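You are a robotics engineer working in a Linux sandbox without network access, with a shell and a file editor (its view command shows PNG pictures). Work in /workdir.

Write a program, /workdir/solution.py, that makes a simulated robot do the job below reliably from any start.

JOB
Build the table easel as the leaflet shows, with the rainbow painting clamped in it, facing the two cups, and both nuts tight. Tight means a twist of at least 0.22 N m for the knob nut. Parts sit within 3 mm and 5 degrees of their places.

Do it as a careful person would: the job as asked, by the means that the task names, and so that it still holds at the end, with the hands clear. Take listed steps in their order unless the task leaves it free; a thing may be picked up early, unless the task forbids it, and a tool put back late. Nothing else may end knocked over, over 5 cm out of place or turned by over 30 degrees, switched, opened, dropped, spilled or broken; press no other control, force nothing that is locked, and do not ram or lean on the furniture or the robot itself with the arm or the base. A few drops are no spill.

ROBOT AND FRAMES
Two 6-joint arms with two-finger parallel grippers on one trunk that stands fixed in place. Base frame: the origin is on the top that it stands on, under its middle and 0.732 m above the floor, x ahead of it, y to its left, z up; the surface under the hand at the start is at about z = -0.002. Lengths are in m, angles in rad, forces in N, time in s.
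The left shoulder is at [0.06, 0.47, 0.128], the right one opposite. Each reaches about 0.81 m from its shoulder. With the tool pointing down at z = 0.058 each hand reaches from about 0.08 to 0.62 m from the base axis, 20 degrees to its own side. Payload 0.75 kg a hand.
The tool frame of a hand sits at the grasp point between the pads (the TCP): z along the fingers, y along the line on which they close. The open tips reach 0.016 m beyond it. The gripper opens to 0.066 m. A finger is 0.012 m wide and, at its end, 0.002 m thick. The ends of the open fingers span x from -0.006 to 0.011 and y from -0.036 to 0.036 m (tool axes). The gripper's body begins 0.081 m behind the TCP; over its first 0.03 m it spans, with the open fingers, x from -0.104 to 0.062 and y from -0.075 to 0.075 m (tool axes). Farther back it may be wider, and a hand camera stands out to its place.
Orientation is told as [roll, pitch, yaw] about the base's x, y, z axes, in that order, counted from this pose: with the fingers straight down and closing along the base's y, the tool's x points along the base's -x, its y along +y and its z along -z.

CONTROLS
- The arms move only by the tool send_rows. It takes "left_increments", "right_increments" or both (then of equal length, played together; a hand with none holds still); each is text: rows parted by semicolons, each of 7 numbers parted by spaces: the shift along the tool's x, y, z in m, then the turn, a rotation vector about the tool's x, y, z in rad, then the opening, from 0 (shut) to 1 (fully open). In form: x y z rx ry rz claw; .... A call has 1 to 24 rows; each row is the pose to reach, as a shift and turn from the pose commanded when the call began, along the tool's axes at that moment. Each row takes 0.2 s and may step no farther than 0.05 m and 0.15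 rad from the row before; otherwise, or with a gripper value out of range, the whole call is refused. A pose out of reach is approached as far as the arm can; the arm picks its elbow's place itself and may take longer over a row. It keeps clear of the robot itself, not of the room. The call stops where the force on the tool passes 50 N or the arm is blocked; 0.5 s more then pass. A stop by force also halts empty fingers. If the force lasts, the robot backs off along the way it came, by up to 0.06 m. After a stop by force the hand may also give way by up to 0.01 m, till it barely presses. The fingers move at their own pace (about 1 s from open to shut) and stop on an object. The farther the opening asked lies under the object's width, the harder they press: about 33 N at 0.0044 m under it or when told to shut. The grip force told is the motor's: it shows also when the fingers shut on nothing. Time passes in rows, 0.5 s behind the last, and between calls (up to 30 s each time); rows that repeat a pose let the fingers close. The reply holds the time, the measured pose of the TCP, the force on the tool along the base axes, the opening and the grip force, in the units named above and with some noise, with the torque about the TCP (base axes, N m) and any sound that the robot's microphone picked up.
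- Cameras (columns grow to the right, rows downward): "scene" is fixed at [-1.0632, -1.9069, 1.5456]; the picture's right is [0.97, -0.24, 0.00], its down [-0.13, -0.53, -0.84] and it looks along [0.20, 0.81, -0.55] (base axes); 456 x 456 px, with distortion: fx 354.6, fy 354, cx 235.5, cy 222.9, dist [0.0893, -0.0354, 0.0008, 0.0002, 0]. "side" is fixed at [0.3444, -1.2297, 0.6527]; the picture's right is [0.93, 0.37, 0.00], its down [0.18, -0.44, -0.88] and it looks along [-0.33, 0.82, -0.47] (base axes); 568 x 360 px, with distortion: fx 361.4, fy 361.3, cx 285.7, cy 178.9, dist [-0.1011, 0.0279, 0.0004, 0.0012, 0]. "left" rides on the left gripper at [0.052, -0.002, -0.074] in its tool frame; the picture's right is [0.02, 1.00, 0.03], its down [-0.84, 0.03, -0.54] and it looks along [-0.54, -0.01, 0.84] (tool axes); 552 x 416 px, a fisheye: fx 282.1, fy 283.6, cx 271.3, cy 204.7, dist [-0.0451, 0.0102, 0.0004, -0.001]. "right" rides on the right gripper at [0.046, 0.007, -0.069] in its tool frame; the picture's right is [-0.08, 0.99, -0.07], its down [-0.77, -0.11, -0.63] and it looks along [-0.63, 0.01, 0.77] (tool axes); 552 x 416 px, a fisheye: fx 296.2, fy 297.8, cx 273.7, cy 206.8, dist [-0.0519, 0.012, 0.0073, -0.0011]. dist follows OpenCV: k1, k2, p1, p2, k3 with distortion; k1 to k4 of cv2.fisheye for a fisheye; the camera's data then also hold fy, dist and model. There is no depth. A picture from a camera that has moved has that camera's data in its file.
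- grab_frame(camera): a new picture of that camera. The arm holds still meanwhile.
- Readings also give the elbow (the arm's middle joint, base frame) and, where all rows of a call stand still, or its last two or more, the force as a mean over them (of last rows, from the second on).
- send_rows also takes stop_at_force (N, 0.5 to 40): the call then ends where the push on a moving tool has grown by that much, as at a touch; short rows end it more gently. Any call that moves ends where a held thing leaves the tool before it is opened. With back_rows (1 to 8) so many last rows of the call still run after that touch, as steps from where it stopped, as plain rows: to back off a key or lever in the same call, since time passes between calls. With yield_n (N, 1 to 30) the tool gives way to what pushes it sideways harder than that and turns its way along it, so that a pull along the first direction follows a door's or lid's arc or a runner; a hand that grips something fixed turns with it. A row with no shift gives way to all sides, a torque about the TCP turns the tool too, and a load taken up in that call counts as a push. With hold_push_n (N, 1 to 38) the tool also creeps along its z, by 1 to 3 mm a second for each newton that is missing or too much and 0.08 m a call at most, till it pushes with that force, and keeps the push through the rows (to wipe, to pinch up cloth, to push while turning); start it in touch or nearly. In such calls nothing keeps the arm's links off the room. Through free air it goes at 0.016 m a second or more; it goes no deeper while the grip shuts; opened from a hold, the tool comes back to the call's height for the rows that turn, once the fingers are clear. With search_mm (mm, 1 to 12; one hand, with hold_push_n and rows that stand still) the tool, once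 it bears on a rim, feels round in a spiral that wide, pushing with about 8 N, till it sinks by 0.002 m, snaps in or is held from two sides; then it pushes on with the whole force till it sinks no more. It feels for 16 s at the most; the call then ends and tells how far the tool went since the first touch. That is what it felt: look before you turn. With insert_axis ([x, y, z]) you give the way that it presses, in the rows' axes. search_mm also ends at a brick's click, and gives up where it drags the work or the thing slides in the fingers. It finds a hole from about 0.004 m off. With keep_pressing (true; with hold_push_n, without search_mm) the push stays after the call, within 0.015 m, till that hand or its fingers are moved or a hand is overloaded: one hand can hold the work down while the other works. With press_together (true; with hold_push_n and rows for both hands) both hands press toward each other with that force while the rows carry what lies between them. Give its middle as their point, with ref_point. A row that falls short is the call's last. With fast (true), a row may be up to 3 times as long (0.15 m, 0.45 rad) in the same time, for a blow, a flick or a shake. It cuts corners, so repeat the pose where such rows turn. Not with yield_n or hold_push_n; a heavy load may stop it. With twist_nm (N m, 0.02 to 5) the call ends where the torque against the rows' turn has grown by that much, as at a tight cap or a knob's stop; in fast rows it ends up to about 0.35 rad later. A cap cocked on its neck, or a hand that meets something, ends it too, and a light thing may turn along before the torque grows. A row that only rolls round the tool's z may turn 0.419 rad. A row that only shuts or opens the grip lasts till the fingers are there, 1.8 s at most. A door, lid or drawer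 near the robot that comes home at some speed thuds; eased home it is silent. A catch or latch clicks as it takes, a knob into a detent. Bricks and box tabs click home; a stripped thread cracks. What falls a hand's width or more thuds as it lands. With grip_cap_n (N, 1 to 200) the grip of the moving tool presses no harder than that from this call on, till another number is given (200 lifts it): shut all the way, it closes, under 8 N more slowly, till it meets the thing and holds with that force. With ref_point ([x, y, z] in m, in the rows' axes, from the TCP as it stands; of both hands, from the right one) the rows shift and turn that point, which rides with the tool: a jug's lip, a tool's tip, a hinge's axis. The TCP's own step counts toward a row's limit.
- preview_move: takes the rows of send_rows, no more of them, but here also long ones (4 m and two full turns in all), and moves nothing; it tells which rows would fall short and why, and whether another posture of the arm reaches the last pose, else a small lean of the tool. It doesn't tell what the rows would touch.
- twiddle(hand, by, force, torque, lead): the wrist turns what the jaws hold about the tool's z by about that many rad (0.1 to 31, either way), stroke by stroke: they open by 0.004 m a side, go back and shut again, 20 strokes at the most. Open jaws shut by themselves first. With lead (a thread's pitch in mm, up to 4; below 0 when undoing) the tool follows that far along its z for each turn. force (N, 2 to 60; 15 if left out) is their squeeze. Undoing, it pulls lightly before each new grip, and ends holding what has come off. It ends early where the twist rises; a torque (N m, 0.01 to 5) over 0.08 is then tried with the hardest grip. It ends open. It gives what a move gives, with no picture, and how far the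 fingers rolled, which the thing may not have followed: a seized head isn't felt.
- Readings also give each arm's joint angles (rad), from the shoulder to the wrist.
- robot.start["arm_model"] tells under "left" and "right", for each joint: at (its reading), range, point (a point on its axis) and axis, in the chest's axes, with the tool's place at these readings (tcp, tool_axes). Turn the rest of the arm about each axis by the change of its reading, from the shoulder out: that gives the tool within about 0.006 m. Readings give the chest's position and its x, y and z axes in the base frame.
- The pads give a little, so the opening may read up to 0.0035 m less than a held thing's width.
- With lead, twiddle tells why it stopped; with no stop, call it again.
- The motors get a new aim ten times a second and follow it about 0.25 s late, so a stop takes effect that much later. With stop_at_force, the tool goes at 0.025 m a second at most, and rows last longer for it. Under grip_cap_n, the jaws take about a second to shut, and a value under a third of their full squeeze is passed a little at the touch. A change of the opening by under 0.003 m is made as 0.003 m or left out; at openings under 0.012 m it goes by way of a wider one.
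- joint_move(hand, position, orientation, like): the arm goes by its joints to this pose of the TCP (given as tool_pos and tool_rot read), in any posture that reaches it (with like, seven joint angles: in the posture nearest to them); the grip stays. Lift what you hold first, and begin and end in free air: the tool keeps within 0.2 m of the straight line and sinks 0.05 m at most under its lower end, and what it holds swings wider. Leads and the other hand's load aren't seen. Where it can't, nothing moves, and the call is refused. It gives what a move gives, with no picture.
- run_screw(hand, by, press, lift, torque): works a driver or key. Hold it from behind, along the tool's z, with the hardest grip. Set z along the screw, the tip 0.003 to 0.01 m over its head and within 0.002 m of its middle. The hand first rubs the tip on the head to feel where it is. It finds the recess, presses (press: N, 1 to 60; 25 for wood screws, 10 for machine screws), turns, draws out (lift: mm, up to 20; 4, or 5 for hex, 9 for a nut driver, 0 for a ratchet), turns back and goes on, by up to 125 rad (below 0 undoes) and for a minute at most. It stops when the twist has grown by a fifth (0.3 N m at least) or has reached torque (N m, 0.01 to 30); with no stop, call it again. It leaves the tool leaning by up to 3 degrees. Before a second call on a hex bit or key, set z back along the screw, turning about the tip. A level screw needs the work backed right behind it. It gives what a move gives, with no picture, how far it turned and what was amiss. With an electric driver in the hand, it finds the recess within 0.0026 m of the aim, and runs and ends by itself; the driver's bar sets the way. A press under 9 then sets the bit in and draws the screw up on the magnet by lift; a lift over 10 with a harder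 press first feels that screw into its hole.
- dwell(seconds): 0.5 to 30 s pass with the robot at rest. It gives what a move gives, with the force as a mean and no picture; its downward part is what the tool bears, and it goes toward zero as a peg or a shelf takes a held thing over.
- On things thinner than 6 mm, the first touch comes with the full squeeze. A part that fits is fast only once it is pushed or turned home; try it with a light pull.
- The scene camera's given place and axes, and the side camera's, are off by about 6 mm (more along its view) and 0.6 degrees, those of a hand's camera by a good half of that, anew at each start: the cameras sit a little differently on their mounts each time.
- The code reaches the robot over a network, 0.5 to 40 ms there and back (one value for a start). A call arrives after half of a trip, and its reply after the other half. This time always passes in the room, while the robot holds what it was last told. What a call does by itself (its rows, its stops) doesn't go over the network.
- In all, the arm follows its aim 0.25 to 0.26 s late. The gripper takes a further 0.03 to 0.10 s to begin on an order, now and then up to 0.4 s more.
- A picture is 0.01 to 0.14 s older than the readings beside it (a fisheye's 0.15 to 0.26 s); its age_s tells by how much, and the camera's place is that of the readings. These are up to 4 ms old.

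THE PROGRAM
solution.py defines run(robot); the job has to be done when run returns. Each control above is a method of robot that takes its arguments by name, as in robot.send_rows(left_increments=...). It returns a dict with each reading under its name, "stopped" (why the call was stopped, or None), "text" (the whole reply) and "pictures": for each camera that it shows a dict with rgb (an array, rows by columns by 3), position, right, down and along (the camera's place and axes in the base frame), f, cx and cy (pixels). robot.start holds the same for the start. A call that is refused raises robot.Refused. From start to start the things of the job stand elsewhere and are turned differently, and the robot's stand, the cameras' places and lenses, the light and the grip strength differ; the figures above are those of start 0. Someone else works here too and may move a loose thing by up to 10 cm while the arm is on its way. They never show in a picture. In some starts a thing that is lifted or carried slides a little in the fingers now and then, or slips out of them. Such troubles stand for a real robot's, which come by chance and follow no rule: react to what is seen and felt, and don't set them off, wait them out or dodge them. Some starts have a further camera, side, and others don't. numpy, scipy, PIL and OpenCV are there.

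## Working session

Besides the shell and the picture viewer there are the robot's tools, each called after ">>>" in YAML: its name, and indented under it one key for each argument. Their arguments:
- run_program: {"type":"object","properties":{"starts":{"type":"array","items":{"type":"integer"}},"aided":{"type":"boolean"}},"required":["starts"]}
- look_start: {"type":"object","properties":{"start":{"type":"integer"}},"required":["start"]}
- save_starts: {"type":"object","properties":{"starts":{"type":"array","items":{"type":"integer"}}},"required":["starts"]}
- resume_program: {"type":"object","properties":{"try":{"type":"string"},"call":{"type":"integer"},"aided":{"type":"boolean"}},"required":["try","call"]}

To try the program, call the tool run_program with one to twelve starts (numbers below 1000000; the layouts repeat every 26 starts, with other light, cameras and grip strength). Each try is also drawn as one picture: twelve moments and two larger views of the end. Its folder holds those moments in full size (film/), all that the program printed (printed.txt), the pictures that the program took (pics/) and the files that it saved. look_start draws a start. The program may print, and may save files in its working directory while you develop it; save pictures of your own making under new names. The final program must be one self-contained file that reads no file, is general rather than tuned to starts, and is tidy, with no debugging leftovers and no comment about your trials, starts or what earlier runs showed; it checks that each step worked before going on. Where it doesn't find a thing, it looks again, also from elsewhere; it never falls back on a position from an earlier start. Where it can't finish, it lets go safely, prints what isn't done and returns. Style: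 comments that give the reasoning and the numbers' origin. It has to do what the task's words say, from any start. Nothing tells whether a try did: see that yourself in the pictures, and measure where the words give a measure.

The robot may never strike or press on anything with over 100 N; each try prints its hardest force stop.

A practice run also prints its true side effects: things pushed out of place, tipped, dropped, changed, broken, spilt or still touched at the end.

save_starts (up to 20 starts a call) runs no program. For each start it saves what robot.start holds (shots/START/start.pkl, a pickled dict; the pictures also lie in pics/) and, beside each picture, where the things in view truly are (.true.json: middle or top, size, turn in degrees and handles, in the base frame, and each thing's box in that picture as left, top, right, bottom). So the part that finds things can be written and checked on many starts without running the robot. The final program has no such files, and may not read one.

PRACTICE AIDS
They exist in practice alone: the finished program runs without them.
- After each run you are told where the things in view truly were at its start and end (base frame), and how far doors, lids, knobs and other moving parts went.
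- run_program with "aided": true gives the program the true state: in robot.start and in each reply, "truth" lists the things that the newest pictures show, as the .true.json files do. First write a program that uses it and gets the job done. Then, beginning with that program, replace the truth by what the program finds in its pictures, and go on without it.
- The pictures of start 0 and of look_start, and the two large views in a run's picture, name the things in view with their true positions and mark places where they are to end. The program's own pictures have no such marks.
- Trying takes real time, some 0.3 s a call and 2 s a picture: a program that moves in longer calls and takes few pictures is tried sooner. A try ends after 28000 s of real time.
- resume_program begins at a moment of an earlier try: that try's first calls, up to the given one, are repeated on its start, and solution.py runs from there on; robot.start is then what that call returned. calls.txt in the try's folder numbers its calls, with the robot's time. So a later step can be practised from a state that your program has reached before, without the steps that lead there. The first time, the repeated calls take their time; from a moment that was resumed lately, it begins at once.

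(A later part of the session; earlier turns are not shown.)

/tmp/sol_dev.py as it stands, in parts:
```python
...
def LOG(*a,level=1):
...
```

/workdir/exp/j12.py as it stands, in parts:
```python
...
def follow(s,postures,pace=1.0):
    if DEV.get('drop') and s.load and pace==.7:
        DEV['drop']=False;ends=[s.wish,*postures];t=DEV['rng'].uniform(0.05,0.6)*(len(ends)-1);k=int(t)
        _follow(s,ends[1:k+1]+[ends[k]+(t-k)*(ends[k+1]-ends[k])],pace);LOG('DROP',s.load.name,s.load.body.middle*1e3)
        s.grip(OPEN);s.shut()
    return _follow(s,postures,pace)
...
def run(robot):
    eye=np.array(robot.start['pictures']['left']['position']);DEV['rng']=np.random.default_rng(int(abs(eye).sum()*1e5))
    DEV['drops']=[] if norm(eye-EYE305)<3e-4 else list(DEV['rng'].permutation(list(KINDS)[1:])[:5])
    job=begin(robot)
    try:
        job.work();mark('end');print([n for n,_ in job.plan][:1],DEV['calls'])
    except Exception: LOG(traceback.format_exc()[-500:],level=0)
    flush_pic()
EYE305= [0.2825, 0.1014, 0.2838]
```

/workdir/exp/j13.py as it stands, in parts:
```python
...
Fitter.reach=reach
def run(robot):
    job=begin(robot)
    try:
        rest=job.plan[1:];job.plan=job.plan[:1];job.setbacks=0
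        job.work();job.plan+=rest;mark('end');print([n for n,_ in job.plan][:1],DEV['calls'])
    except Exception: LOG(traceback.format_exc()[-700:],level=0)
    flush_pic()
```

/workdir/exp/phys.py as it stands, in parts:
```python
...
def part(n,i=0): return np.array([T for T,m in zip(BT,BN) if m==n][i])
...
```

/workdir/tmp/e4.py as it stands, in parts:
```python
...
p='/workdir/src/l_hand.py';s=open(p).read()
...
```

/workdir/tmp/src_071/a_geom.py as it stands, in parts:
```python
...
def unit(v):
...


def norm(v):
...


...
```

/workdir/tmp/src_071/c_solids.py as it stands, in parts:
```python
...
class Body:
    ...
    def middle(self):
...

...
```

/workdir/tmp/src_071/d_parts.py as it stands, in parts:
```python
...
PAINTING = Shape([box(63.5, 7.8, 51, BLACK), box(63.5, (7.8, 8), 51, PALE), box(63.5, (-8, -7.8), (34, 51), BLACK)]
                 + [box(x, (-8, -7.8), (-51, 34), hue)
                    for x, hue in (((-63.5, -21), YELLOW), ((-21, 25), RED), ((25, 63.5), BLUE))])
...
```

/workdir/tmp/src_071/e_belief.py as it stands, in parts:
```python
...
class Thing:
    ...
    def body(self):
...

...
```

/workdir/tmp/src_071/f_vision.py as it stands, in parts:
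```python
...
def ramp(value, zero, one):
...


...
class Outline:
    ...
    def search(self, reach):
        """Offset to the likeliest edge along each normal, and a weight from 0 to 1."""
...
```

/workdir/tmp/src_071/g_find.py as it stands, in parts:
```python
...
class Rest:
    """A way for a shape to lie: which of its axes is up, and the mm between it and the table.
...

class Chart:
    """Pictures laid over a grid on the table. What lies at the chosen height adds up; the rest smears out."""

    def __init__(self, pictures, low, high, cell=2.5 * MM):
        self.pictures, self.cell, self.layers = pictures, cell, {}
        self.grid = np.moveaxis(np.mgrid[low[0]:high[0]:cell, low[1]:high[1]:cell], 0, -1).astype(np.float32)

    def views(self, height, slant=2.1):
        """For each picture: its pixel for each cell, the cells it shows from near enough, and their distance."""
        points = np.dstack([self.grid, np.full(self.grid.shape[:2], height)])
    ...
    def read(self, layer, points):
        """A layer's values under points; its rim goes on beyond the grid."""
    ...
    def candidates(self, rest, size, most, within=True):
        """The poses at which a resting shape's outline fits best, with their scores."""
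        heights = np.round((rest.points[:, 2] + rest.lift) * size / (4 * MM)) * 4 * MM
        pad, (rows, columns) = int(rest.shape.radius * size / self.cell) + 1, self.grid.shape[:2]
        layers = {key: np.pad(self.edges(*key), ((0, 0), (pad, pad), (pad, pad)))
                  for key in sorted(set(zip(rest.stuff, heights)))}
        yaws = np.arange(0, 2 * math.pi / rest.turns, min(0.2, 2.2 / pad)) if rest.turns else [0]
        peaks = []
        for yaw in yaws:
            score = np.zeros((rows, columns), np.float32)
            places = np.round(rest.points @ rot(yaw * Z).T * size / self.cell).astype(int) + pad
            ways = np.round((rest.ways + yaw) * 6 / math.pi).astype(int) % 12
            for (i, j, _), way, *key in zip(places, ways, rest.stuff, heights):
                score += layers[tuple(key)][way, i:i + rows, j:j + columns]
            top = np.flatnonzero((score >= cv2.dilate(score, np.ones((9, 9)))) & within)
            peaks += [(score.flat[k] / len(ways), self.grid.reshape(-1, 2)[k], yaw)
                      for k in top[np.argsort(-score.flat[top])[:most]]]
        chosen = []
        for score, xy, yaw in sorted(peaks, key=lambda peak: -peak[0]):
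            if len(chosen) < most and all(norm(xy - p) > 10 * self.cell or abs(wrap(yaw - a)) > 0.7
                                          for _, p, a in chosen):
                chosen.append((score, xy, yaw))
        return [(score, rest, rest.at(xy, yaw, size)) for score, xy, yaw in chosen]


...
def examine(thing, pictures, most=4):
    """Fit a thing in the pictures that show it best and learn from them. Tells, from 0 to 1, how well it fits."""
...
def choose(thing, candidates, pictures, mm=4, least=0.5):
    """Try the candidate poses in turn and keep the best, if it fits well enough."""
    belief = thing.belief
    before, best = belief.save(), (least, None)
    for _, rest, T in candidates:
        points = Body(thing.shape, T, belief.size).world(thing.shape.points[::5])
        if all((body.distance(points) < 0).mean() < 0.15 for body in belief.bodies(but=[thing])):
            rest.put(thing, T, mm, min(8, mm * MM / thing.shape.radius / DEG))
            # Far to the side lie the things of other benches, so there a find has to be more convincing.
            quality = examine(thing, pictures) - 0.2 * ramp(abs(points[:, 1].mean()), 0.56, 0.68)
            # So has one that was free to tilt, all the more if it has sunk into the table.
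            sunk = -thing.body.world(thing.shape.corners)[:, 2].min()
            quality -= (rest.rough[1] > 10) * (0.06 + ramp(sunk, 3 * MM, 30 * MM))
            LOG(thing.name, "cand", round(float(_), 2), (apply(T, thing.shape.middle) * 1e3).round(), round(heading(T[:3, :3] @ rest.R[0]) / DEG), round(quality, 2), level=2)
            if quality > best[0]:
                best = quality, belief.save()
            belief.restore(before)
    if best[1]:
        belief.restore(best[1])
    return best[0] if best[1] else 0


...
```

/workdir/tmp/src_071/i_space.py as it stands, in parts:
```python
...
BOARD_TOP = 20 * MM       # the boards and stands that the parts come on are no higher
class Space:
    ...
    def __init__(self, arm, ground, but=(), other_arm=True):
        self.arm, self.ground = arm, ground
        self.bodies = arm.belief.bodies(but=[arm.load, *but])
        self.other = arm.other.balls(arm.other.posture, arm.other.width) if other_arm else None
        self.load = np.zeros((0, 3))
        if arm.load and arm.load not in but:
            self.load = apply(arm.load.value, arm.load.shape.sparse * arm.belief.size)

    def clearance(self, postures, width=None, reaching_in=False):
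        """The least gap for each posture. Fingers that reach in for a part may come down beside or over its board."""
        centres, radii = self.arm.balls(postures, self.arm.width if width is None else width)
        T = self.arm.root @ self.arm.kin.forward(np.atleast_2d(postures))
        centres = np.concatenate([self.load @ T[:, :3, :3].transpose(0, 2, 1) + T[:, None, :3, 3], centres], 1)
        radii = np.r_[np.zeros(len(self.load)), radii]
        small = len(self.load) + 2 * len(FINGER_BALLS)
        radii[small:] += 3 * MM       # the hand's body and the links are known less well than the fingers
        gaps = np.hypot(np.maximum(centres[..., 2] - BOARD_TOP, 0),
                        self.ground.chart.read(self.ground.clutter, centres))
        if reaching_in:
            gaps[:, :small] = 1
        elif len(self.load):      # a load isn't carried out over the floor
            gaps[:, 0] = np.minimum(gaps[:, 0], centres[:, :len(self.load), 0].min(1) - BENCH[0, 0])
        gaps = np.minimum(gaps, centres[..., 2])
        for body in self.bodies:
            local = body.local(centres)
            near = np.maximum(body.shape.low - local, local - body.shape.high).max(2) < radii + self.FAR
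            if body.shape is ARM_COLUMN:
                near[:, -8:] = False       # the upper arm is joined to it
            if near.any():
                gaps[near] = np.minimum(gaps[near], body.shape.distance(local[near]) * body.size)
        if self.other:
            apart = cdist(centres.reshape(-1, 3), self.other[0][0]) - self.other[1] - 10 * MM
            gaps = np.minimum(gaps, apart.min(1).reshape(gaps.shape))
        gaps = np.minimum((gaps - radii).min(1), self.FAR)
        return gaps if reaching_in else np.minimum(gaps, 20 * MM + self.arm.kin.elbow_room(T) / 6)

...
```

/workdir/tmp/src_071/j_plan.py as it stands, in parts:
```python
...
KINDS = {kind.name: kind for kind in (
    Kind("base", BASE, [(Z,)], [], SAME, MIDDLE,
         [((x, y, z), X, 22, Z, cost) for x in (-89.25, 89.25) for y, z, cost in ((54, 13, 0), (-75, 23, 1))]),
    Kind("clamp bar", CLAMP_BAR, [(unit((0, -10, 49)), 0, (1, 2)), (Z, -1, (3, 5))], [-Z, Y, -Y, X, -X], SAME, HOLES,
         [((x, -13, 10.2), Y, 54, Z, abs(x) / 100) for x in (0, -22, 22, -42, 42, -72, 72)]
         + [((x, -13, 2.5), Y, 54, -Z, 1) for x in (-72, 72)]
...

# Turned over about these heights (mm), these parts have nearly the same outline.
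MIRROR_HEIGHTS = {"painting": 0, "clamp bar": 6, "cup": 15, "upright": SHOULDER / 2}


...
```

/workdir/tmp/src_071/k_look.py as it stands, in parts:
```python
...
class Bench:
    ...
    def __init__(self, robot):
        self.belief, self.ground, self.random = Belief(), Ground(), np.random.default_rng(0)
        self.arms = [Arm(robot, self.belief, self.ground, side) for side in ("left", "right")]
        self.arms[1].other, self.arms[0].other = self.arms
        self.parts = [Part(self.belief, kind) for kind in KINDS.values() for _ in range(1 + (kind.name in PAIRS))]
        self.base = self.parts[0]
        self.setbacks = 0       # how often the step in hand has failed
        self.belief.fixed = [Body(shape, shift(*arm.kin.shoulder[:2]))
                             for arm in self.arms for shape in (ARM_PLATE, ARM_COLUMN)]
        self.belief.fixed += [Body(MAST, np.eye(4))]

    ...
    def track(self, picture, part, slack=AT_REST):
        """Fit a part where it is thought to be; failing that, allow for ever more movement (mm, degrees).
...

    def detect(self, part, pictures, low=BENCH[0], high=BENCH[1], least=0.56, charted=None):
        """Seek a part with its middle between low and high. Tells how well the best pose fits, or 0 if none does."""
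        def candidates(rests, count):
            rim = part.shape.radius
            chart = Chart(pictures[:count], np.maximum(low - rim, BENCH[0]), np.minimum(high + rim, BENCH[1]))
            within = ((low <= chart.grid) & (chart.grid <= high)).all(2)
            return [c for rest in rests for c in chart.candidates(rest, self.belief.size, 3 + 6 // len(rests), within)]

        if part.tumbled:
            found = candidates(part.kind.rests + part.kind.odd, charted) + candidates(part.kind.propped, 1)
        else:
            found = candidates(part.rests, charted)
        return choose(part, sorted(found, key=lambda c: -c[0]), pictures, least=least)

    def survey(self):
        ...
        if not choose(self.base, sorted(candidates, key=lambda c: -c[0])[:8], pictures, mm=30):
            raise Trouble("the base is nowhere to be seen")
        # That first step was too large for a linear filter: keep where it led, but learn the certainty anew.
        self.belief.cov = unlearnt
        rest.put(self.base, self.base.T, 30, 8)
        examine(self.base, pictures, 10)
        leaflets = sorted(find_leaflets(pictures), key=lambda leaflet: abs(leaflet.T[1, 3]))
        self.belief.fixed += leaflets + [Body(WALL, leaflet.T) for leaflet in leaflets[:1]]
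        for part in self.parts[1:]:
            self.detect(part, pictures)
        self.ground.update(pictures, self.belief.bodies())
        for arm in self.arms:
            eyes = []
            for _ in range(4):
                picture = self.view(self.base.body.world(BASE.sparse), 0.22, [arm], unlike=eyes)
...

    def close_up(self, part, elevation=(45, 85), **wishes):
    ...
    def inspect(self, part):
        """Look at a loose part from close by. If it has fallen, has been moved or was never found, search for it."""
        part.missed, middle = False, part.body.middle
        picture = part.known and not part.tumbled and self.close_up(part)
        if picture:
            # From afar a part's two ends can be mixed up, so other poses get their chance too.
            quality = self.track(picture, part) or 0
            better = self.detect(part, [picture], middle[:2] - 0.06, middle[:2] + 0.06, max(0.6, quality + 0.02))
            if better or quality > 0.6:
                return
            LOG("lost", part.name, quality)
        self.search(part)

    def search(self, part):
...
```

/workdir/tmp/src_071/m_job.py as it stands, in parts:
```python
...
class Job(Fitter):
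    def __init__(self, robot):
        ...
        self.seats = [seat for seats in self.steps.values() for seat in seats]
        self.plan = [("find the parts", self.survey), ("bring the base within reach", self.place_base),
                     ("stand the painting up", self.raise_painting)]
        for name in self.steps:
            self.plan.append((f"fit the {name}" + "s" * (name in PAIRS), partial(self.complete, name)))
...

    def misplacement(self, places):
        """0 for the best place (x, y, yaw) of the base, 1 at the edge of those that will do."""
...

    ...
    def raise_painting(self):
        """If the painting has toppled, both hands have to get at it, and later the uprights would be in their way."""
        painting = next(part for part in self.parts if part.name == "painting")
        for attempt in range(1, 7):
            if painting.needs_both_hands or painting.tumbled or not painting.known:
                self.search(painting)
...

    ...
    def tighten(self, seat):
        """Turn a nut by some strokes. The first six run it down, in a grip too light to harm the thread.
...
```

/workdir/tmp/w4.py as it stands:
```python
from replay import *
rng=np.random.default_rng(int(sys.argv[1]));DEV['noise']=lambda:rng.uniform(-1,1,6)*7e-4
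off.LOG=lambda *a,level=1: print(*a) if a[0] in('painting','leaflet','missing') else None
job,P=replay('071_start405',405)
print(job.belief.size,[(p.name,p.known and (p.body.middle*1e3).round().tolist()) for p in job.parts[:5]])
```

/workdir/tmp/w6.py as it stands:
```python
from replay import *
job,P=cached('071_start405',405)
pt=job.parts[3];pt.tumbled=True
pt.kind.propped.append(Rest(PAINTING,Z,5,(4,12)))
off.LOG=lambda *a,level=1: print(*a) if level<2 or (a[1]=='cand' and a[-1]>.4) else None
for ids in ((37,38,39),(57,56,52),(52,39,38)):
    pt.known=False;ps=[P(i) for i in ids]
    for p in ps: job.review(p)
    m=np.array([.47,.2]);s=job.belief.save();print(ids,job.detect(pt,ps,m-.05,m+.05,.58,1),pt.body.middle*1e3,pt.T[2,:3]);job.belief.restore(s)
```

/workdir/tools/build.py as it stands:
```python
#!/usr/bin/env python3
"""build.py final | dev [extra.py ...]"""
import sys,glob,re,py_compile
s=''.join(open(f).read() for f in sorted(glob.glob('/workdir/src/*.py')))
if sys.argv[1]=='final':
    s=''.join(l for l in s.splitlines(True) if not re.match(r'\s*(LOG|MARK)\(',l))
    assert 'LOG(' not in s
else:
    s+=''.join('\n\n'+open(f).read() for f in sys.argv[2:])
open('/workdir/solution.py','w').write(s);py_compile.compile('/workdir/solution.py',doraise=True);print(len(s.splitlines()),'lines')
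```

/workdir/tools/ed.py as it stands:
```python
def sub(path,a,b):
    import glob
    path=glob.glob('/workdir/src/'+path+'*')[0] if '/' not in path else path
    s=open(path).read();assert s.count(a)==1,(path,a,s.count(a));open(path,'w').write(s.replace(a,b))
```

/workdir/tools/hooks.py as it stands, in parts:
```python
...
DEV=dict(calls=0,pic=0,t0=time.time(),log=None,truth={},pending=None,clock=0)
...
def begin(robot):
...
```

```bash
cd /workdir && cat > tmp/e1.py <<'EOF'
from ed import sub
sub('g_','''class Chart:
    """Pictures laid''','''def far_aside(y):
    """0 to 1: far to the side lie the things of other benches, so there a find has to be more convincing."""
    return ramp(abs(y), 0.56, 0.68)


class Chart:
    """Pictures laid''')
sub('g_','''        peaks = []
        for yaw in yaws:
            score = np.zeros((rows, columns), np.float32)
''','''        peaks, handicap = [], -0.1 * len(heights) * far_aside(self.grid[..., 1])
        for yaw in yaws:
            score = handicap.copy()
''')
sub('g_','''            # Far to the side lie the things of other benches, so there a find has to be more convincing.
            quality = examine(thing, pictures) - 0.2 * ramp(abs(points[:, 1].mean()), 0.56, 0.68)
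            # So has one that was free to tilt, all the more if it has sunk into the table.
''','''            quality = examine(thing, pictures) - 0.2 * far_aside(points[:, 1].mean())
            # A pose that was free to tilt has to be more convincing, all the more if it has sunk into the table.
''')
sub('j_',''')}

# Turned over''',''')}
# The painting may also lean either way in the slot of its block.
KINDS["painting"].propped += [Rest(PAINTING, unit(3.5 * Z + side * Y), 3, (4, 8)) for side in (-1, 1)]

# Turned over''')
sub('k_','''least=0.56, charted=None):''','''least=0.56, charted=None, effort=1):''')
sub('k_','''            within = ((low <= chart.grid) & (chart.grid <= high)).all(2)
            return [c for rest in rests for c in chart.candidates(rest, self.belief.size, 3 + 6 // len(rests), within)]
''','''            within, most = ((low <= chart.grid) & (chart.grid <= high)).all(2), effort * (3 + 6 // len(rests))
            return [c for rest in rests for c in chart.candidates(rest, self.belief.size, most, within)]
''')
sub('k_','''        for part in self.parts[1:]:
            self.detect(part, pictures)
''','''        for effort, part in itertools.product((1, 4), self.parts):
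            if not part.known:
                self.detect(part, pictures, effort=effort)
''')
sub('k_','''        self.base = self.parts[0]
''','''        self.base, self.painting = [part for part in self.parts if part.name in ("base", "painting")]
''')
sub('k_','''        part.missed, middle = False, part.body.middle
        picture = part.known and not part.tumbled and self.close_up(part)
        if picture:
            # From afar a part's two ends can be mixed up, so other poses get their chance too.
            quality = self.track(picture, part) or 0
            better = self.detect(part, [picture], middle[:2] - 0.06, middle[:2] + 0.06, max(0.6, quality + 0.02))
            if better or quality > 0.6:
                return
            LOG("lost", part.name, quality)
        self.search(part)
''','''        part.missed, middle, eyes, total = False, part.body.middle[:2], [], 0
        # A part that has fallen on the base hides half its outline, so there several poor sightings will do.
        for _ in range(4 if part is self.base else part.known and not part.tumbled):
            picture, part.tumbled = self.close_up(part, unlike=eyes), False
            if picture:
                eyes.append(picture.eye)
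                # From afar a part's two ends can be mixed up, so other poses get their chance too.
                quality = self.track(picture, part) or 0
                better = self.detect(part, [picture], middle - 0.06, middle + 0.06, max(0.6, quality + 0.02))
                total += quality
                if better or quality > 0.6 or total > 1.4:
                    return
                LOG("lost", part.name, quality)
        self.search(part)
''')
sub('i_','''        self.load = np.zeros((0, 3))
''','''        # Till the painting has been found, any clutter may be as tall as it is.
        found = any(thing.known and thing.shape is PAINTING for thing in arm.belief.things)
        self.clutter_top, self.load = BOARD_TOP + (not found) * 2 * PAINTING.high[2], np.zeros((0, 3))
''')
sub('i_','centres[..., 2] - BOARD_TOP, 0)','centres[..., 2] - self.clutter_top, 0)')
sub('m_','''        self.plan = [("find the parts", self.survey), ("bring the base within reach", self.place_base),
                     ("stand the painting up", self.raise_painting)]
''','''        self.plan = [("find the parts", self.survey), ("find the painting", self.find_painting),
                     ("bring the base within reach", self.place_base), ("stand the painting up", self.raise_painting)]
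''')
sub('m_','''    def misplacement(self''','''    def find_painting(self):
        if not self.painting.known:
            self.search(self.painting)

    def misplacement(self''')
sub('m_','''        painting = next(part for part in self.parts if part.name == "painting")
''','''        painting = self.painting
''')
sub('m_','painting.tumbled or not painting.known:','painting.tumbled:')
EOF
tools/py tmp/e1.py; sed -i '/propped.append/d' tmp/w6.py; tools/py tmp/w4.py 1 > tmp/o1.txt & tools/py tmp/w6.py; wait; cat tmp/o1.txt; grep -n BOARD_TOP src/*; sed -n 70,140p src/i_space.py
```

```text
missing nut 0.26 True [0. 0.]
painting cand 0.65 [461. 208.  56.] 90 0.81
painting cand 0.54 [461. 181.  56.] 90 0.44
painting cand 0.5 [476. 198.  56.] -90 0.41
(37, 38, 39) 0.8064230841165652 [461.65 208.08  61.24] [ 0.   -0.3   0.95]
missing nut 0.22 True [0. 0.]
painting cand 0.75 [453. 211.  56.] 90 0.44
painting cand 0.75 [453. 208.  57.] 90 0.85
painting cand 0.51 [458. 233.  57.] 79 0.77
painting cand 0.43 [466. 211.  57.] -90 0.51
(57, 56, 52) 0.8485684797534118 [460.37 206.73  60.72] [-0.01 -0.29  0.96]
painting cand 0.67 [446. 206.  56.] 90 0.41
painting cand 0.44 [451. 238.  57.] -86 0.47
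painting cand 0.43 [453. 211.  57.] -83 0.51
painting cand 0.32 [463. 233.  57.] 90 0.84
(52, 39, 38) 0.8382266554979146 [461.38 209.92  60.94] [ 0.   -0.3   0.96]
leaflet [0.82] [ 0.48 -0.15 -1.71  1.05]
leaflet [0.31] [ 0.65  0.99 -1.51  0.98]
painting cand 0.68 [480. 203.  56.] -89 0.27
painting cand 0.68 [480. 200.  56.] 89 0.83
painting cand 0.61 [ 280. -587.   56.] -8 0.2
painting cand 0.59 [ 280. -585.   56.] 174 0.13
painting cand 0.44 [ 273. -752.   26.] -97 0.18
painting cand 0.36 [ 290. -545.   10.] 174 -0.01
1.0410287343552735 [('base', [238.0, -16.0, 18.0]), ('clamp bar', [87.0, -278.0, 7.0]), ('ledge', [260.0, -306.0, 17.0]), ('painting', [478.0, 203.0, 57.0]), ('upright', [338.0, 254.0, 26.0])]
src/i_space.py:12:BOARD_TOP = 20 * MM       # the boards and stands that the parts come on are no higher
src/i_space.py:26:        self.clutter_top, self.load = BOARD_TOP + (not found) * 2 * PAINTING.high[2], np.zeros((0, 3))
                    return postures[int(0.8 * (k + blocked.argmax()))]
            return b

        if toward(start, end) is end:
            return [end]
        # The trees grow toward postures above the straight way, and toward any near its ends.
        n, kin = 400, self.arm.kin
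        raised = kin.forward(start + np.clip(random.uniform(-0.5, 1.5, (n, 1)), 0, 1) * (end - start))
        inward = unit((kin.shoulder - raised[:, :3, 3]) * [1, 1, 0])
        raised[:, :3, 3] += random.uniform(0, 0.3, (n, 1)) * Z + random.uniform(0, 0.2, (n, 1)) * inward
        near = kin.forward(random.choice([start, end], n)
                           + random.normal(size=(n, 6)) * random.uniform(0.03, 0.5, (n, 1)))
        goals, reach = kin.solve(np.stack([raised, near], 1).reshape(-1, 4, 4), self.arm.offset.value)
        trees = [[[start]], [[end]]]      # each branch is the whole way from its root
        for i, goal in enumerate(goals[reach > 0.05]):
            ways = [None, None]
            for side in (i % 2, 1 - i % 2):
                branch = trees[side][travel(np.array([way[-1] for way in trees[side]]), goal).argmin()]
                goal = toward(branch[-1], goal)
                ways[side] = branch + [goal]
                if travel(branch[-1], goal) < 0.015:
                    break
                trees[side].append(ways[side])
            if all(ways) and ways[0][-1] is ways[1][-1]:
                corners, direct = ways[0] + ways[1][-2::-1], [0]
                while direct[-1] < len(corners) - 1:
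                    ahead = range(len(corners) - 1, direct[-1] + 1, -1)
                    shortcuts = (k for k in ahead if toward(corners[direct[-1]], corners[k]) is corners[k])
                    direct.append(next(shortcuts, direct[-1] + 1))
                return [corners[k] for k in direct[1:]]
        return None

    def viewpoints(self, points, distance, random, elevation=(25, 85), unlike=(), side=np.zeros(3)):
        """Postures from which the hand's camera sees these points, best first.

        unlike lists eyes to differ from, and side is a direction to look from.
        """
        arm, target, n = self.arm, points.mean(0), 4000
        up, round_ = random.uniform(*elevation, n) * DEG, random.uniform(-math.pi, math.pi, n)
        back = np.c_[np.cos(up) * np.cos(round_), np.cos(up) * np.sin(round_), np.sin(up)]
        far = distance * random.uniform(1, 1.6, n)
        right = unit(np.cross(back, random.normal(size=(n, 3))))
        camera = np.tile(np.eye(4), (n, 1, 1))
        camera[:, :3] = np.stack([right, np.cross(right, back), -back, target + far[:, None] * back], 2)
        # The fingers fill the picture's middle; the open view lies 17 degrees off it.
        postures, margin = arm.postures(camera @ turn(-17 * DEG * X) @ inv(arm.mount))
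        cost = far / distance + 0.5 * travel(arm.posture, postures) - 3 * back @ side
        for eye in unlike:
            cost += (back @ unit(eye - target)) ** 4
        k = np.flatnonzero(margin > 0.08)
        k = k[np.argsort(cost[k])[:500]]
        k = k[self.clearance(postures[k], OPEN) > 20 * MM][:40] if len(k) else k
        for i in k:
            eye = camera[i, :3, 3]
            rays, depth = unit(points - eye), np.linalg.norm(points - eye, axis=1)
            seen = cast(self.bodies, eye, rays)[0] > depth - 4 * MM
            if self.other:
                to = self.other[0][0] - eye
                along = np.clip(rays @ to.T, 0, depth[:, None])
                seen &= (np.linalg.norm(to - along[..., None] * rays[:, None], axis=2) > self.other[1] + 2 * MM).all(1)
            cost[i] -= 4 * seen.mean()
        return postures[k[np.argsort(cost[k])]]


def travel(a, b):
    """Roughly how far the hand's parts go between two postures: each joint's turn times its lever in m."""
    return np.linalg.norm((b - a) * [0.5, 0.5, 0.4, 0.2, 0.25, 0.13], axis=-1)
```

```bash
cd /workdir && python3 - <<'EOF'
s=open('exp/j12.py').read()
s=s.replace("uniform(0.05,0.6)","uniform(0.3,0.999)")
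s=s.replace("[] if norm(eye-EYE305)<3e-4 else list(DEV['rng'].permutation(list(KINDS)[1:])[:5])","list(DEV['rng'].permutation(list(KINDS)[1:]+['clamp bar','foot rail','head rail'])[:4])")
s=s.replace("    job=begin(robot)\n","    job=begin(robot);job.plan=[p for p in job.plan if 'check the' not in p[0]];LOG('drops',*DEV['drops'],level=0)\n")
s=s.replace("def run(robot):","def tighten(s,seat): seat.thread=0\nJob.tighten=tighten\ndef run(robot):")
open('exp/j12.py','w').write(s)
EOF
cat exp/j13.py exp/one.py; cat tools/res; python3 tools/build.py dev tools/hooks.py exp/j12.py; rm -rf runs/06[0-8]* runs/070* runs/071_start40[124]/pics runs/069*/pics
```

```text
_reach=Fitter.reach
def reach(s,arm,part,*a,**k):
    short=_reach(s,arm,part,*a,**k);LOG('short',short*1e3,arm.q,(arm.order(arm.wish)-arm.q)*1e3,arm.lead*1e3,arm.trim*1e3,level=0)
    if short>.006:
        arm.picture();arm.load=part;s.view(arm.T[:3,3]+.014*np.vstack([np.eye(3),-np.eye(3)]),.1,elevation=(5,40));arm.load=None
        for i in range(3):
            arm.straight(moved(arm.sent,-.003*Z),.1);LOG(arm.T[:3,3]*1e3,DEV['reply'][arm.side+'_contact_force'],(arm.order(arm.wish)-arm.q)*1e3,level=0)
        arm.picture();arm.other.picture();raise KeyError
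    return short
Fitter.reach=reach
def run(robot):
    job=begin(robot)
    try:
        rest=job.plan[1:];job.plan=job.plan[:1];job.setbacks=0
        job.work();job.plan+=rest;mark('end');print([n for n,_ in job.plan][:1],DEV['calls'])
    except Exception: LOG(traceback.format_exc()[-700:],level=0)
    flush_pic()
def run(robot):
    job=begin(robot)
    try:
        rest=job.plan[1:];job.plan=job.plan[:1];job.setbacks=0
        job.work();job.plan+=rest;mark('end');print([n for n,_ in job.plan][:1],DEV['calls'])
    except Exception: LOG(traceback.format_exc()[-700:],level=0)
    flush_pic()
#!/bin/bash
# res "RUN:CALL RUN:CALL ..." [exp] : build a dev program that resumes from whichever of these checkpoints matches the joints
echo -n "RESUME=[" > /workdir/tmp/resume.py
for x in $1; do d=$(ls -d /workdir/runs/${x%:*}* | head -1); f=$(printf "%s/st/c%04d.pkl" $d ${x#*:}); ls $f >/dev/null; echo -n "'$f'," >> /workdir/tmp/resume.py; done
echo "]" >> /workdir/tmp/resume.py
python3 /workdir/tools/build.py dev /workdir/tools/hooks.py /workdir/tmp/resume.py ${2:-/workdir/exp/j1.py}
3019 lines
```

>>> run_program:
  starts: [403,405,305,307,308,309,310]
  aided: true

```text
start 403: the program ran to its end; ended at 3355 s after 6695 calls; force stops 0; side effects: none; picture: runs/074_start403/film.png
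truly, at the start (base frame, m): easel base middle [0.135, 0.178, 0.015], turned -1.0 degrees; upright middle [0.281, 0.477, 0.024], turned 156.0 degrees; upright middle [0.348, 0.444, 0.022], turned -107.0 degrees; ledge peg middle [0.355, -0.299, 0.013], turned 51.0 degrees; ledge peg middle [0.399, -0.335, 0.013], turned 33.0 degrees; foot rail middle [0.216, 0.462, 0.005], turned 71.0 degrees; ledge middle [0.175, -0.262, 0.013], turned -31.0 degrees; rainbow painting middle [0.5, 0.341, 0.046], turned -74.0 degrees; clamp bar middle [0.339, -0.054, 0.009], turned -77.0 degrees; head rail middle [0.13, -0.11, 0.003], turned 144.0 degrees; steel cup middle [0.174, 0.028, 0.012], turned 19.0 degrees; steel cup middle [0.292, -0.207, 0.012], turned 91.0 degrees; knob nut middle [0.356, 0.1, 0.004], turned 117.0 degrees; knob nut middle [0.332, 0.25, 0.004], turned 59.0 degrees; clamp rest middle [0.391, -0.027, 0.004], turned -80.0 degrees; leaflet middle [0.583, 0.047, 0.127], turned -90.0 degrees
truly, at the end (base frame, m): easel base middle [0.229, 0.008, 0.015], turned -90.0 degrees; upright middle [0.248, 0.066, 0.123], turned -90.0 degrees; upright middle [0.248, -0.05, 0.123], turned -90.0 degrees; ledge peg middle [0.249, 0.079, 0.069], turned 18.0 degrees; ledge peg middle [0.248, -0.064, 0.068], turned 174.0 degrees; foot rail middle [0.249, 0.008, 0.039], turned -90.0 degrees; ledge middle [0.236, 0.008, 0.091], turned -90.0 degrees; rainbow painting middle [0.229, 0.008, 0.136], turned -90.0 degrees; clamp bar middle [0.235, 0.008, 0.186], turned -90.0 degrees; head rail middle [0.246, 0.008, 0.221], turned -90.0 degrees; steel cup middle [0.177, 0.045, 0.018], turned -87.0 degrees; steel cup middle [0.176, -0.029, 0.018], turned -48.0 degrees; knob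 nut middle [0.246, -0.051, 0.24], turned 113.0 degrees; knob nut middle [0.247, 0.066, 0.24], turned 151.0 degrees; drive roller middle [0.336, -0.609, 0.019], turned -166.0 degrees; spacer block middle [0.252, -0.593, 0.013], turned -109.0 degrees
drops head rail head rail foot rail upright
Setback (fit the uprights): the upright isn't in its place.
Setback (fit the uprights): something is in the right hand's way.
Setback (fit the uprights): as it is held now, the upright can't be put in.
Setback (fit the uprights): as it is held now, the upright can't be put in.
Setback (fit the foot rail): a foot rail is nowhere to be seen.
[] 6695

start 405: the program ran to its end; ended at 2085 s after 1961 calls; force stops 0; side effects: none; picture: runs/074_start405/film.png
truly, at the start (base frame, m): easel base middle [0.232, -0.012, 0.011], turned -86.0 degrees; upright middle [0.328, 0.26, 0.017], turned -161.0 degrees; upright middle [0.379, 0.249, 0.017], turned 179.0 degrees; ledge peg middle [0.171, 0.324, 0.008], turned 170.0 degrees; ledge peg middle [0.157, 0.239, 0.008], turned 171.0 degrees; foot rail middle [0.311, -0.581, 0.0], turned 174.0 degrees; ledge middle [0.258, -0.302, 0.009], turned -110.0 degrees; rainbow painting middle [0.463, 0.213, 0.053], turned 91.0 degrees; clamp bar middle [0.086, -0.277, -0.001], turned 133.0 degrees; head rail middle [0.323, -0.488, -0.002], turned 2.0 degrees; steel cup middle [0.288, -0.41, 0.008], turned -148.0 degrees; steel cup middle [0.458, -0.406, 0.008], turned -179.0 degrees; knob nut middle [0.265, 0.408, -0.001], turned -72.0 degrees; knob nut middle [0.452, 0.06, -0.001], turned -14.0 degrees; upright board middle [0.344, 0.254, -0.001], turned -91.0 degrees; slotted block middle [0.463, 0.213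, 0.002], turned -89.0 degrees
truly, at the end (base frame, m): easel base middle [0.232, -0.013, 0.011], turned -85.0 degrees; upright middle [0.247, 0.054, 0.131], turned -85.0 degrees; upright middle [0.259, -0.075, 0.131], turned -85.0 degrees; ledge peg middle [0.246, 0.067, 0.071], turned 10.0 degrees; ledge peg middle [0.261, -0.089, 0.071], turned 168.0 degrees; foot rail middle [0.254, -0.011, 0.038], turned 95.0 degrees; ledge middle [0.24, -0.012, 0.095], turned -85.0 degrees; rainbow painting middle [0.232, -0.012, 0.146], turned -85.0 degrees; clamp bar middle [0.238, -0.012, 0.201], turned -85.0 degrees; head rail middle [0.252, -0.011, 0.24], turned -85.0 degrees; steel cup middle [0.169, 0.023, 0.014], turned 37.0 degrees; steel cup middle [0.176, -0.059, 0.014], turned 127.0 degrees; knob nut middle [0.246, 0.054, 0.26], turned -9.0 degrees; knob nut middle [0.257, -0.076, 0.26], turned 43.0 degrees; long frame batten middle [0.291, 0.733, 0.003], turned -8.0 degrees; top roller middle [0.303, -0.792, 0.014], turned -7.0 degrees
drops head rail clamp bar nut cup
Setback (fit the pegs): the fingers didn't close on the peg.
[] 1961

start 305: the program ran to its end; ended at 2570 s after 6336 calls; force stops 0; side effects: none; picture: runs/074_start305/film.png
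truly, at the start (base frame, m): easel base middle [0.381, 0.011, 0.012], turned -87.0 degrees; upright middle [0.324, 0.348, 0.018], turned 176.0 degrees; upright middle [0.371, 0.339, 0.018], turned 175.0 degrees; ledge peg middle [0.357, -0.285, 0.009], turned -162.0 degrees; ledge peg middle [0.333, -0.21, 0.009], turned 17.0 degrees; foot rail middle [0.102, -0.276, 0.001], turned 0.0 degrees; ledge middle [0.196, 0.279, 0.01], turned 97.0 degrees; rainbow painting middle [0.473, 0.231, 0.055], turned 91.0 degrees; clamp bar middle [0.425, -0.254, 0.007], turned -74.0 degrees; head rail middle [0.462, -0.393, -0.001], turned 15.0 degrees; steel cup middle [0.277, -0.384, 0.009], turned -174.0 degrees; steel cup middle [0.201, -0.014, 0.009], turned -97.0 degrees; knob nut middle [0.21, 0.111, 0.0], turned 88.0 degrees; knob nut middle [0.153, 0.078, 0.0], turned -140.0 degrees; peg board middle [0.333, -0.209, -0.002], turned 108.0 degrees; clamp rest middle [0.445, -0.247, -0.001], turned -85.0 degrees
truly, at the end (base frame, m): easel base middle [0.251, 0.012, 0.012], turned -86.0 degrees; upright middle [0.268, 0.078, 0.132], turned -86.0 degrees; upright middle [0.276, -0.051, 0.132], turned -86.0 degrees; ledge peg middle [0.277, -0.065, 0.072], turned 0.0 degrees; foot rail middle [0.273, 0.014, 0.039], turned -86.0 degrees; ledge middle [0.259, 0.013, 0.096], turned -86.0 degrees; rainbow painting middle [0.25, 0.012, 0.147], turned -86.0 degrees; clamp bar middle [0.257, 0.013, 0.203], turned -86.0 degrees; head rail middle [0.271, 0.015, 0.242], turned -86.0 degrees; steel cup middle [0.195, -0.032, 0.015], turned 9.0 degrees; steel cup middle [0.19, 0.051, 0.015], turned 124.0 degrees; drive roller middle [0.398, -0.666, 0.016], turned 144.0 degrees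; corner block middle [0.361, 0.678, 0.01], turned -117.0 degrees; top block middle [0.228, -0.664, 0.003], turned -106.0 degrees; corner block middle [0.18, 0.667, 0.01], turned -88.0 degrees; corner block middle [0.206, 0.722, 0.01], turned -37.0 degrees
drops foot rail clamp bar head rail nut
Setback (fit the foot rail): the foot rail is no longer where it was.
Setback (fit the clamp bar): the right arm can't reach that far.
[] 6336

start 307: the program ran to its end; ended at 2684 s after 1601 calls; force stops 1, the hardest at 50 N; side effects: none; picture: runs/074_start307/film.png
truly, at the start (base frame, m): easel base middle [0.324, 0.024, 0.012], turned 11.0 degrees; upright middle [0.29, 0.336, 0.019], turned 144.0 degrees; upright middle [0.327, 0.357, 0.019], turned -119.0 degrees; ledge peg middle [0.153, 0.356, 0.01], turned -175.0 degrees; ledge peg middle [0.161, 0.275, 0.01], turned 6.0 degrees; foot rail middle [0.231, -0.386, 0.002], turned 167.0 degrees; ledge middle [0.291, -0.214, 0.01], turned -83.0 degrees; rainbow painting middle [0.415, 0.294, 0.053], turned 115.0 degrees; clamp bar middle [0.389, -0.195, 0.008], turned -82.0 degrees; head rail middle [0.407, -0.402, 0.0], turned -51.0 degrees; steel cup middle [0.17, -0.215, 0.009], turned -31.0 degrees; steel cup middle [0.264, -0.508, 0.009], turned -2.0 degrees; knob nut middle [0.179, -0.115, 0.001], turned -170.0 degrees; knob nut middle [0.158, 0.107, 0.001], turned 94.0 degrees; clamp rest middle [0.391, -0.191, 0.0], turned -85.0 degrees; leaflet middle [0.576, -0.036, 0.126], turned -81.0 degrees
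truly, at the end (base frame, m): easel base middle [0.231, 0.011, 0.012], turned 86.0 degrees; upright middle [0.207, -0.05, 0.128], turned -94.0 degrees; upright middle [0.215, 0.075, 0.128], turned -94.0 degrees; foot rail middle [0.21, 0.013, 0.038], turned 86.0 degrees; ledge middle [0.224, 0.012, 0.093], turned 86.0 degrees; rainbow painting middle [0.415, 0.294, 0.053], turned 115.0 degrees; clamp bar middle [0.345, -0.228, 0.006], turned -83.0 degrees; head rail middle [0.407, -0.402, 0.0], turned -51.0 degrees; steel cup middle [0.17, -0.215, 0.009], turned -31.0 degrees; steel cup middle [0.264, -0.508, 0.009], turned -2.0 degrees; knob nut middle [0.179, -0.115, 0.001], turned -170.0 degrees; knob nut middle [0.053, 0.2, 0.001], turned 18.0 degrees; top block middle [0.338, -0.619, 0.004], turned -33.0 degrees; spacer block middle [0.278, -0.73, 0.008], turned -47.0 degrees; drive roller middle [0.458, -0.78, 0.014], turned 31.0 degrees; slotted block middle [0.415, 0.294, 0.004], turned -65.0 degrees
drops ledge head rail painting cup
Setback (fit the ledge): the ledge isn't in its place.
Setback (fit the ledge): the left arm was stopped: stopped in row 15 (left hand): the force on the tool passed its limit at 50 N (the readings are from after the stop); the commanded pose is now the measured one.
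Setback (fit the ledge): a ledge is nowhere to be seen.
Setback (fit the ledge): a ledge is nowhere to be seen.
Setback (fit the ledge): a ledge is nowhere to be seen.
Setback (fit the ledge): a ledge is nowhere to be seen.
Setback (fit the ledge): a ledge is nowhere to be seen.
['fit the ledge'] 1601

start 308: the program ran to its end; ended at 3343 s after 1384 calls; force stops 0; side effects: ea canvas was dropped, not set down; picture: runs/074_start308/film.png
truly, at the start (base frame, m): easel base middle [0.362, 0.02, 0.012], turned -89.0 degrees; upright middle [0.32, 0.302, 0.02], turned -18.0 degrees; upright middle [0.368, 0.311, 0.02], turned 37.0 degrees; ledge peg middle [0.232, 0.4, 0.01], turned -175.0 degrees; ledge peg middle [0.237, 0.295, 0.01], turned 174.0 degrees; foot rail middle [0.571, -0.422, 0.002], turned 62.0 degrees; ledge middle [0.365, -0.233, 0.01], turned -83.0 degrees; rainbow painting middle [0.54, 0.3, 0.055], turned 81.0 degrees; clamp bar middle [0.44, -0.238, 0.007], turned -85.0 degrees; head rail middle [0.14, -0.124, 0.0], turned -176.0 degrees; steel cup middle [0.271, -0.442, 0.009], turned -51.0 degrees; steel cup middle [0.137, -0.333, 0.009], turned 120.0 degrees; knob nut middle [0.18, -0.023, 0.001], turned 46.0 degrees; knob nut middle [0.182, 0.308, 0.001], turned 163.0 degrees; upright board middle [0.348, 0.302, 0.002], turned -93.0 degrees; peg board middle [0.241, 0.31, -0.001], turned -85.0 degrees
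truly, at the end (base frame, m): easel base middle [0.247, 0.014, 0.012], turned -88.0 degrees; upright middle [0.265, 0.079, 0.131], turned -88.0 degrees; upright middle [0.27, -0.05, 0.131], turned -88.0 degrees; foot rail middle [0.268, 0.015, 0.039], turned -88.0 degrees; ledge middle [0.254, 0.014, 0.096], turned -88.0 degrees; rainbow painting middle [0.244, 0.029, 0.153], turned -75.0 degrees; clamp bar middle [0.44, -0.238, 0.007], turned -85.0 degrees; head rail middle [0.14, -0.124, 0.0], turned -176.0 degrees; steel cup middle [0.271, -0.442, 0.009], turned -51.0 degrees; steel cup middle [0.137, -0.333, 0.009], turned 120.0 degrees; knob nut middle [0.233, -0.234, 0.001], turned 82.0 degrees; knob nut middle [0.182, 0.308, 0.001], turned 163.0 degrees; top roller middle [0.475, -0.7, 0.015], turned 175.0 degrees; roller board middle [0.443, -0.697, -0.001], turned -95.0 degrees; drive roller middle [0.412, -0.706, 0.015], turned 175.0 degrees; top block middle [0.307, -0.605, 0.004], turned -58.0 degrees
drops head rail peg painting upright
Setback (fit the uprights): as it is held now, the upright can't be put in.
Setback (fit the painting): the painting isn't in its place.
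Setback (fit the painting): a painting is nowhere to be seen.
Setback (fit the painting): a painting is nowhere to be seen.
Setback (fit the painting): a painting is nowhere to be seen.
Setback (fit the painting): a painting is nowhere to be seen.
Setback (fit the painting): a painting is nowhere to be seen.
Setback (fit the painting): a painting is nowhere to be seen.
['fit the painting'] 1384

start 309: the program ran to its end; ended at 3963 s after 5306 calls; force stops 0; side effects: ea ledge was dropped, not set down; ea foot was dropped, not set down; ea clamp was dropped, not set down; picture: runs/074_start309/film.png
truly, at the start (base frame, m): easel base middle [0.392, 0.029, 0.015], turned -86.0 degrees; upright middle [0.301, 0.293, 0.021], turned -94.0 degrees; upright middle [0.364, 0.297, 0.021], turned -94.0 degrees; ledge peg middle [0.123, 0.321, 0.013], turned -175.0 degrees; ledge peg middle [0.131, 0.242, 0.013], turned -175.0 degrees; foot rail middle [0.158, -0.144, 0.005], turned -70.0 degrees; ledge middle [0.341, -0.209, 0.013], turned -83.0 degrees; rainbow painting middle [0.503, 0.274, 0.055], turned -114.0 degrees; clamp bar middle [0.458, -0.173, 0.011], turned -90.0 degrees; head rail middle [0.298, -0.485, 0.003], turned -145.0 degrees; steel cup middle [0.321, -0.335, 0.012], turned -75.0 degrees; steel cup middle [0.558, -0.432, 0.012], turned -6.0 degrees; knob nut middle [0.227, 0.101, 0.004], turned -20.0 degrees; knob nut middle [0.221, -0.018, 0.004], turned 107.0 degrees; clamp rest middle [0.465, -0.193, 0.003], turned -93.0 degrees; leaflet middle [0.625, -0.04, 0.13], turned -90.0 degrees
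truly, at the end (base frame, m): easel base middle [0.261, -0.004, 0.015], turned -85.0 degrees; upright middle [0.275, 0.061, 0.129], turned -85.0 degrees; upright middle [0.285, -0.062, 0.128], turned -85.0 degrees; ledge peg middle [0.339, 0.123, 0.005], turned -174.0 degrees; foot rail middle [0.281, -0.002, 0.04], turned -86.0 degrees; ledge middle [0.268, -0.002, 0.092], turned -85.0 degrees; rainbow painting middle [0.26, 0.0, 0.14], turned -86.0 degrees; clamp bar middle [0.266, -0.001, 0.193], turned -85.0 degrees; head rail middle [0.28, 0.001, 0.233], turned -85.0 degrees; steel cup middle [0.202, 0.031, 0.018], turned 111.0 degrees; steel cup middle [0.208, -0.047, 0.018], turned 27.0 degrees; knob nut middle [0.283, -0.06, 0.251], turned -1.0 degrees; top block middle [0.299, -0.651, 0.006], turned -71.0 degrees; drive roller middle [0.406, -0.655, 0.019], turned 172.0 degrees; spacer block middle [0.212, -0.707, 0.012], turned -69.0 degrees; top roller middle [0.465, -0.651, 0.02], turned 172.0 degrees
drops head rail foot rail ledge clamp bar
Setback (fit the ledge): the ledge isn't in its place.
Setback (fit the ledge): a ledge is nowhere to be seen.
Setback (fit the ledge): no grasp of the ledge suits its place.
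Setback (fit the ledge): the peg is built in, but isn't in its place.
Setback (fit the ledge): the peg is built in, but isn't in its place.
Setback (fit the head rail): the head rail isn't in its place.
Setback (fit the head rail): the peg is built in, but isn't in its place.
[] 5306

start 310: the program ran to its end; ended at 2391 s after 4158 calls; force stops 0; side effects: ea ledge is still touched; ea ledge was dropped, not set down; picture: runs/074_start310/film.png
truly, at the start (base frame, m): easel base middle [0.407, -0.08, 0.011], turned -4.0 degrees; upright middle [0.359, 0.207, 0.019], turned -155.0 degrees; upright middle [0.397, 0.204, 0.019], turned -163.0 degrees; ledge peg middle [0.213, 0.252, 0.009], turned -176.0 degrees; ledge peg middle [0.219, 0.173, 0.009], turned 4.0 degrees; foot rail middle [0.088, -0.331, 0.002], turned -29.0 degrees; ledge middle [0.324, -0.342, 0.009], turned -96.0 degrees; rainbow painting middle [0.573, 0.137, 0.05], turned -79.0 degrees; clamp bar middle [0.427, -0.307, 0.007], turned -112.0 degrees; head rail middle [0.395, -0.672, 0.0], turned -16.0 degrees; steel cup middle [0.239, -0.213, 0.008], turned 155.0 degrees; steel cup middle [0.211, -0.502, 0.008], turned -47.0 degrees; knob nut middle [0.153, 0.291, 0.001], turned 54.0 degrees; knob nut middle [0.269, -0.028, 0.001], turned 158.0 degrees; peg board middle [0.219, 0.173, -0.001], turned -86.0 degrees; upright board middle [0.372, 0.205, 0.002], turned -89.0 degrees
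truly, at the end (base frame, m): easel base middle [0.25, -0.032, 0.011], turned -84.0 degrees; upright middle [0.264, 0.029, 0.12], turned -84.0 degrees; upright middle [0.276, -0.088, 0.12], turned -84.0 degrees; ledge peg middle [0.278, -0.101, 0.065], turned -6.0 degrees; ledge peg middle [0.263, 0.041, 0.065], turned -108.0 degrees; foot rail middle [0.27, -0.03, 0.036], turned 96.0 degrees; ledge middle [0.338, -0.15, 0.008], turned -177.0 degrees; rainbow painting middle [0.573, 0.137, 0.05], turned -79.0 degrees; clamp bar middle [0.427, -0.307, 0.007], turned -112.0 degrees; head rail middle [0.395, -0.672, 0.0], turned -16.0 degrees; steel cup middle [0.239, -0.213, 0.008], turned 155.0 degrees; steel cup middle [0.211, -0.502, 0.008], turned -47.0 degrees; clamp rest middle [0.453, -0.294, 0.0], turned -97.0 degrees; leaflet middle [0.628, -0.152, 0.123], turned -91.0 degrees; corner block middle [0.325, 0.606, 0.01], turned -127.0 degrees; corner block middle [0.215, 0.578, 0.01], turned -75.0 degrees
drops ledge clamp bar foot rail head rail
Setback (fit the foot rail): the foot rail is no longer where it was.
Setback (fit the ledge): the fingers didn't close on the ledge.
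Setback (fit the ledge): the ledge is no longer where it was.
Setback (fit the ledge): the fingers didn't close on the ledge.
Setback (fit the ledge): no grasp of the ledge suits its place.
Setback (fit the ledge): the ledge is no longer where it was.
Setback (fit the ledge): the ledge is no longer where it was.
Setback (fit the ledge): the fingers didn't close on the ledge.
['fit the ledge'] 4158
```

```bash
cd /workdir; cat tools/lq; for s in 307 308 309 310; do echo == $s; grep -n "DROP\|TROUBLE" runs/074_start$s/log.txt | cut -c1-110 | tail -12; done
```

```text
#!/bin/bash
# lq RUN from to [level] : compact log without pictures/settles
/workdir/tools/lg "$@" | grep -vE "PIC|settle|insert miss|MARK" | sed -E 's/([0-9]\.[0-9]{2})[0-9]+/\1/g; s/  +/ /g' | cut -c1-160
== 307
874:1|1017 DROP ledge [223.31  10.45 404.15]
876:1|1019 TROUBLE the ledge slipped out of the right hand
1103:1|1035 TROUBLE the ledge isn't in its place
1158:1|1046 TROUBLE the left arm was stopped: stopped in row 15 (left hand): the force on the tool passed its 
2212:1|1161 TROUBLE a ledge is nowhere to be seen
3281:1|1264 TROUBLE a ledge is nowhere to be seen
4419:1|1417 TROUBLE a ledge is nowhere to be seen
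5461:1|1516 TROUBLE a ledge is nowhere to be seen
6183:1|1601 TROUBLE a ledge is nowhere to be seen
== 308
430:1| 158 TROUBLE as it is held now, the upright can't be put in
886:1| 441 DROP peg [ 302.45 -119.46   59.64]
887:1| 443 TROUBLE the peg slipped out of the right hand
1334:1| 694 DROP painting [237.15  31.86 233.04]
1335:1| 696 TROUBLE the painting slipped out of the left hand
1488:1| 716 TROUBLE the painting isn't in its place
2713:1| 859 TROUBLE a painting is nowhere to be seen
3836:1| 973 TROUBLE a painting is nowhere to be seen
4742:1|1071 TROUBLE a painting is nowhere to be seen
5682:1|1172 TROUBLE a painting is nowhere to be seen
6683:1|1291 TROUBLE a painting is nowhere to be seen
7653:1|1384 TROUBLE a painting is nowhere to be seen
== 309
999:1|3430 TROUBLE the ledge slipped out of the right hand
1233:1|3453 TROUBLE the ledge isn't in its place
2963:1|3691 TROUBLE a ledge is nowhere to be seen
4463:1|4012 TROUBLE no grasp of the ledge suits its place
4791:1|4165 TROUBLE the peg is built in, but isn't in its place
4946:1|4202 TROUBLE the peg is built in, but isn't in its place
5252:1|4324 DROP clamp bar [ 380.93 -212.5   292.1 ]
5254:1|4326 TROUBLE the clamp bar slipped out of the right hand
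5622:1|4632 DROP head rail [276.5  -58.23 332.77]
5624:1|4634 TROUBLE the head rail slipped out of the right hand
5745:1|4653 TROUBLE the head rail isn't in its place
6034:1|5012 TROUBLE the peg is built in, but isn't in its place
== 310
627:1|1292 TROUBLE the foot rail is no longer where it was
729:1|2008 DROP foot rail [221.74 -88.69 294.87]
731:1|2010 TROUBLE the foot rail slipped out of the right hand
1275:1|3245 DROP ledge [ 330.02 -161.46  303.74]
1277:1|3247 TROUBLE the ledge slipped out of the right hand
1398:1|3272 TROUBLE the fingers didn't close on the ledge
1923:1|3472 TROUBLE the ledge is no longer where it was
2572:1|3581 TROUBLE the fingers didn't close on the ledge
3575:1|4040 TROUBLE no grasp of the ledge suits its place
3968:1|4104 TROUBLE the ledge is no longer where it was
4215:1|4131 TROUBLE the ledge is no longer where it was
4321:1|4158 TROUBLE the fingers didn't close on the ledge
```

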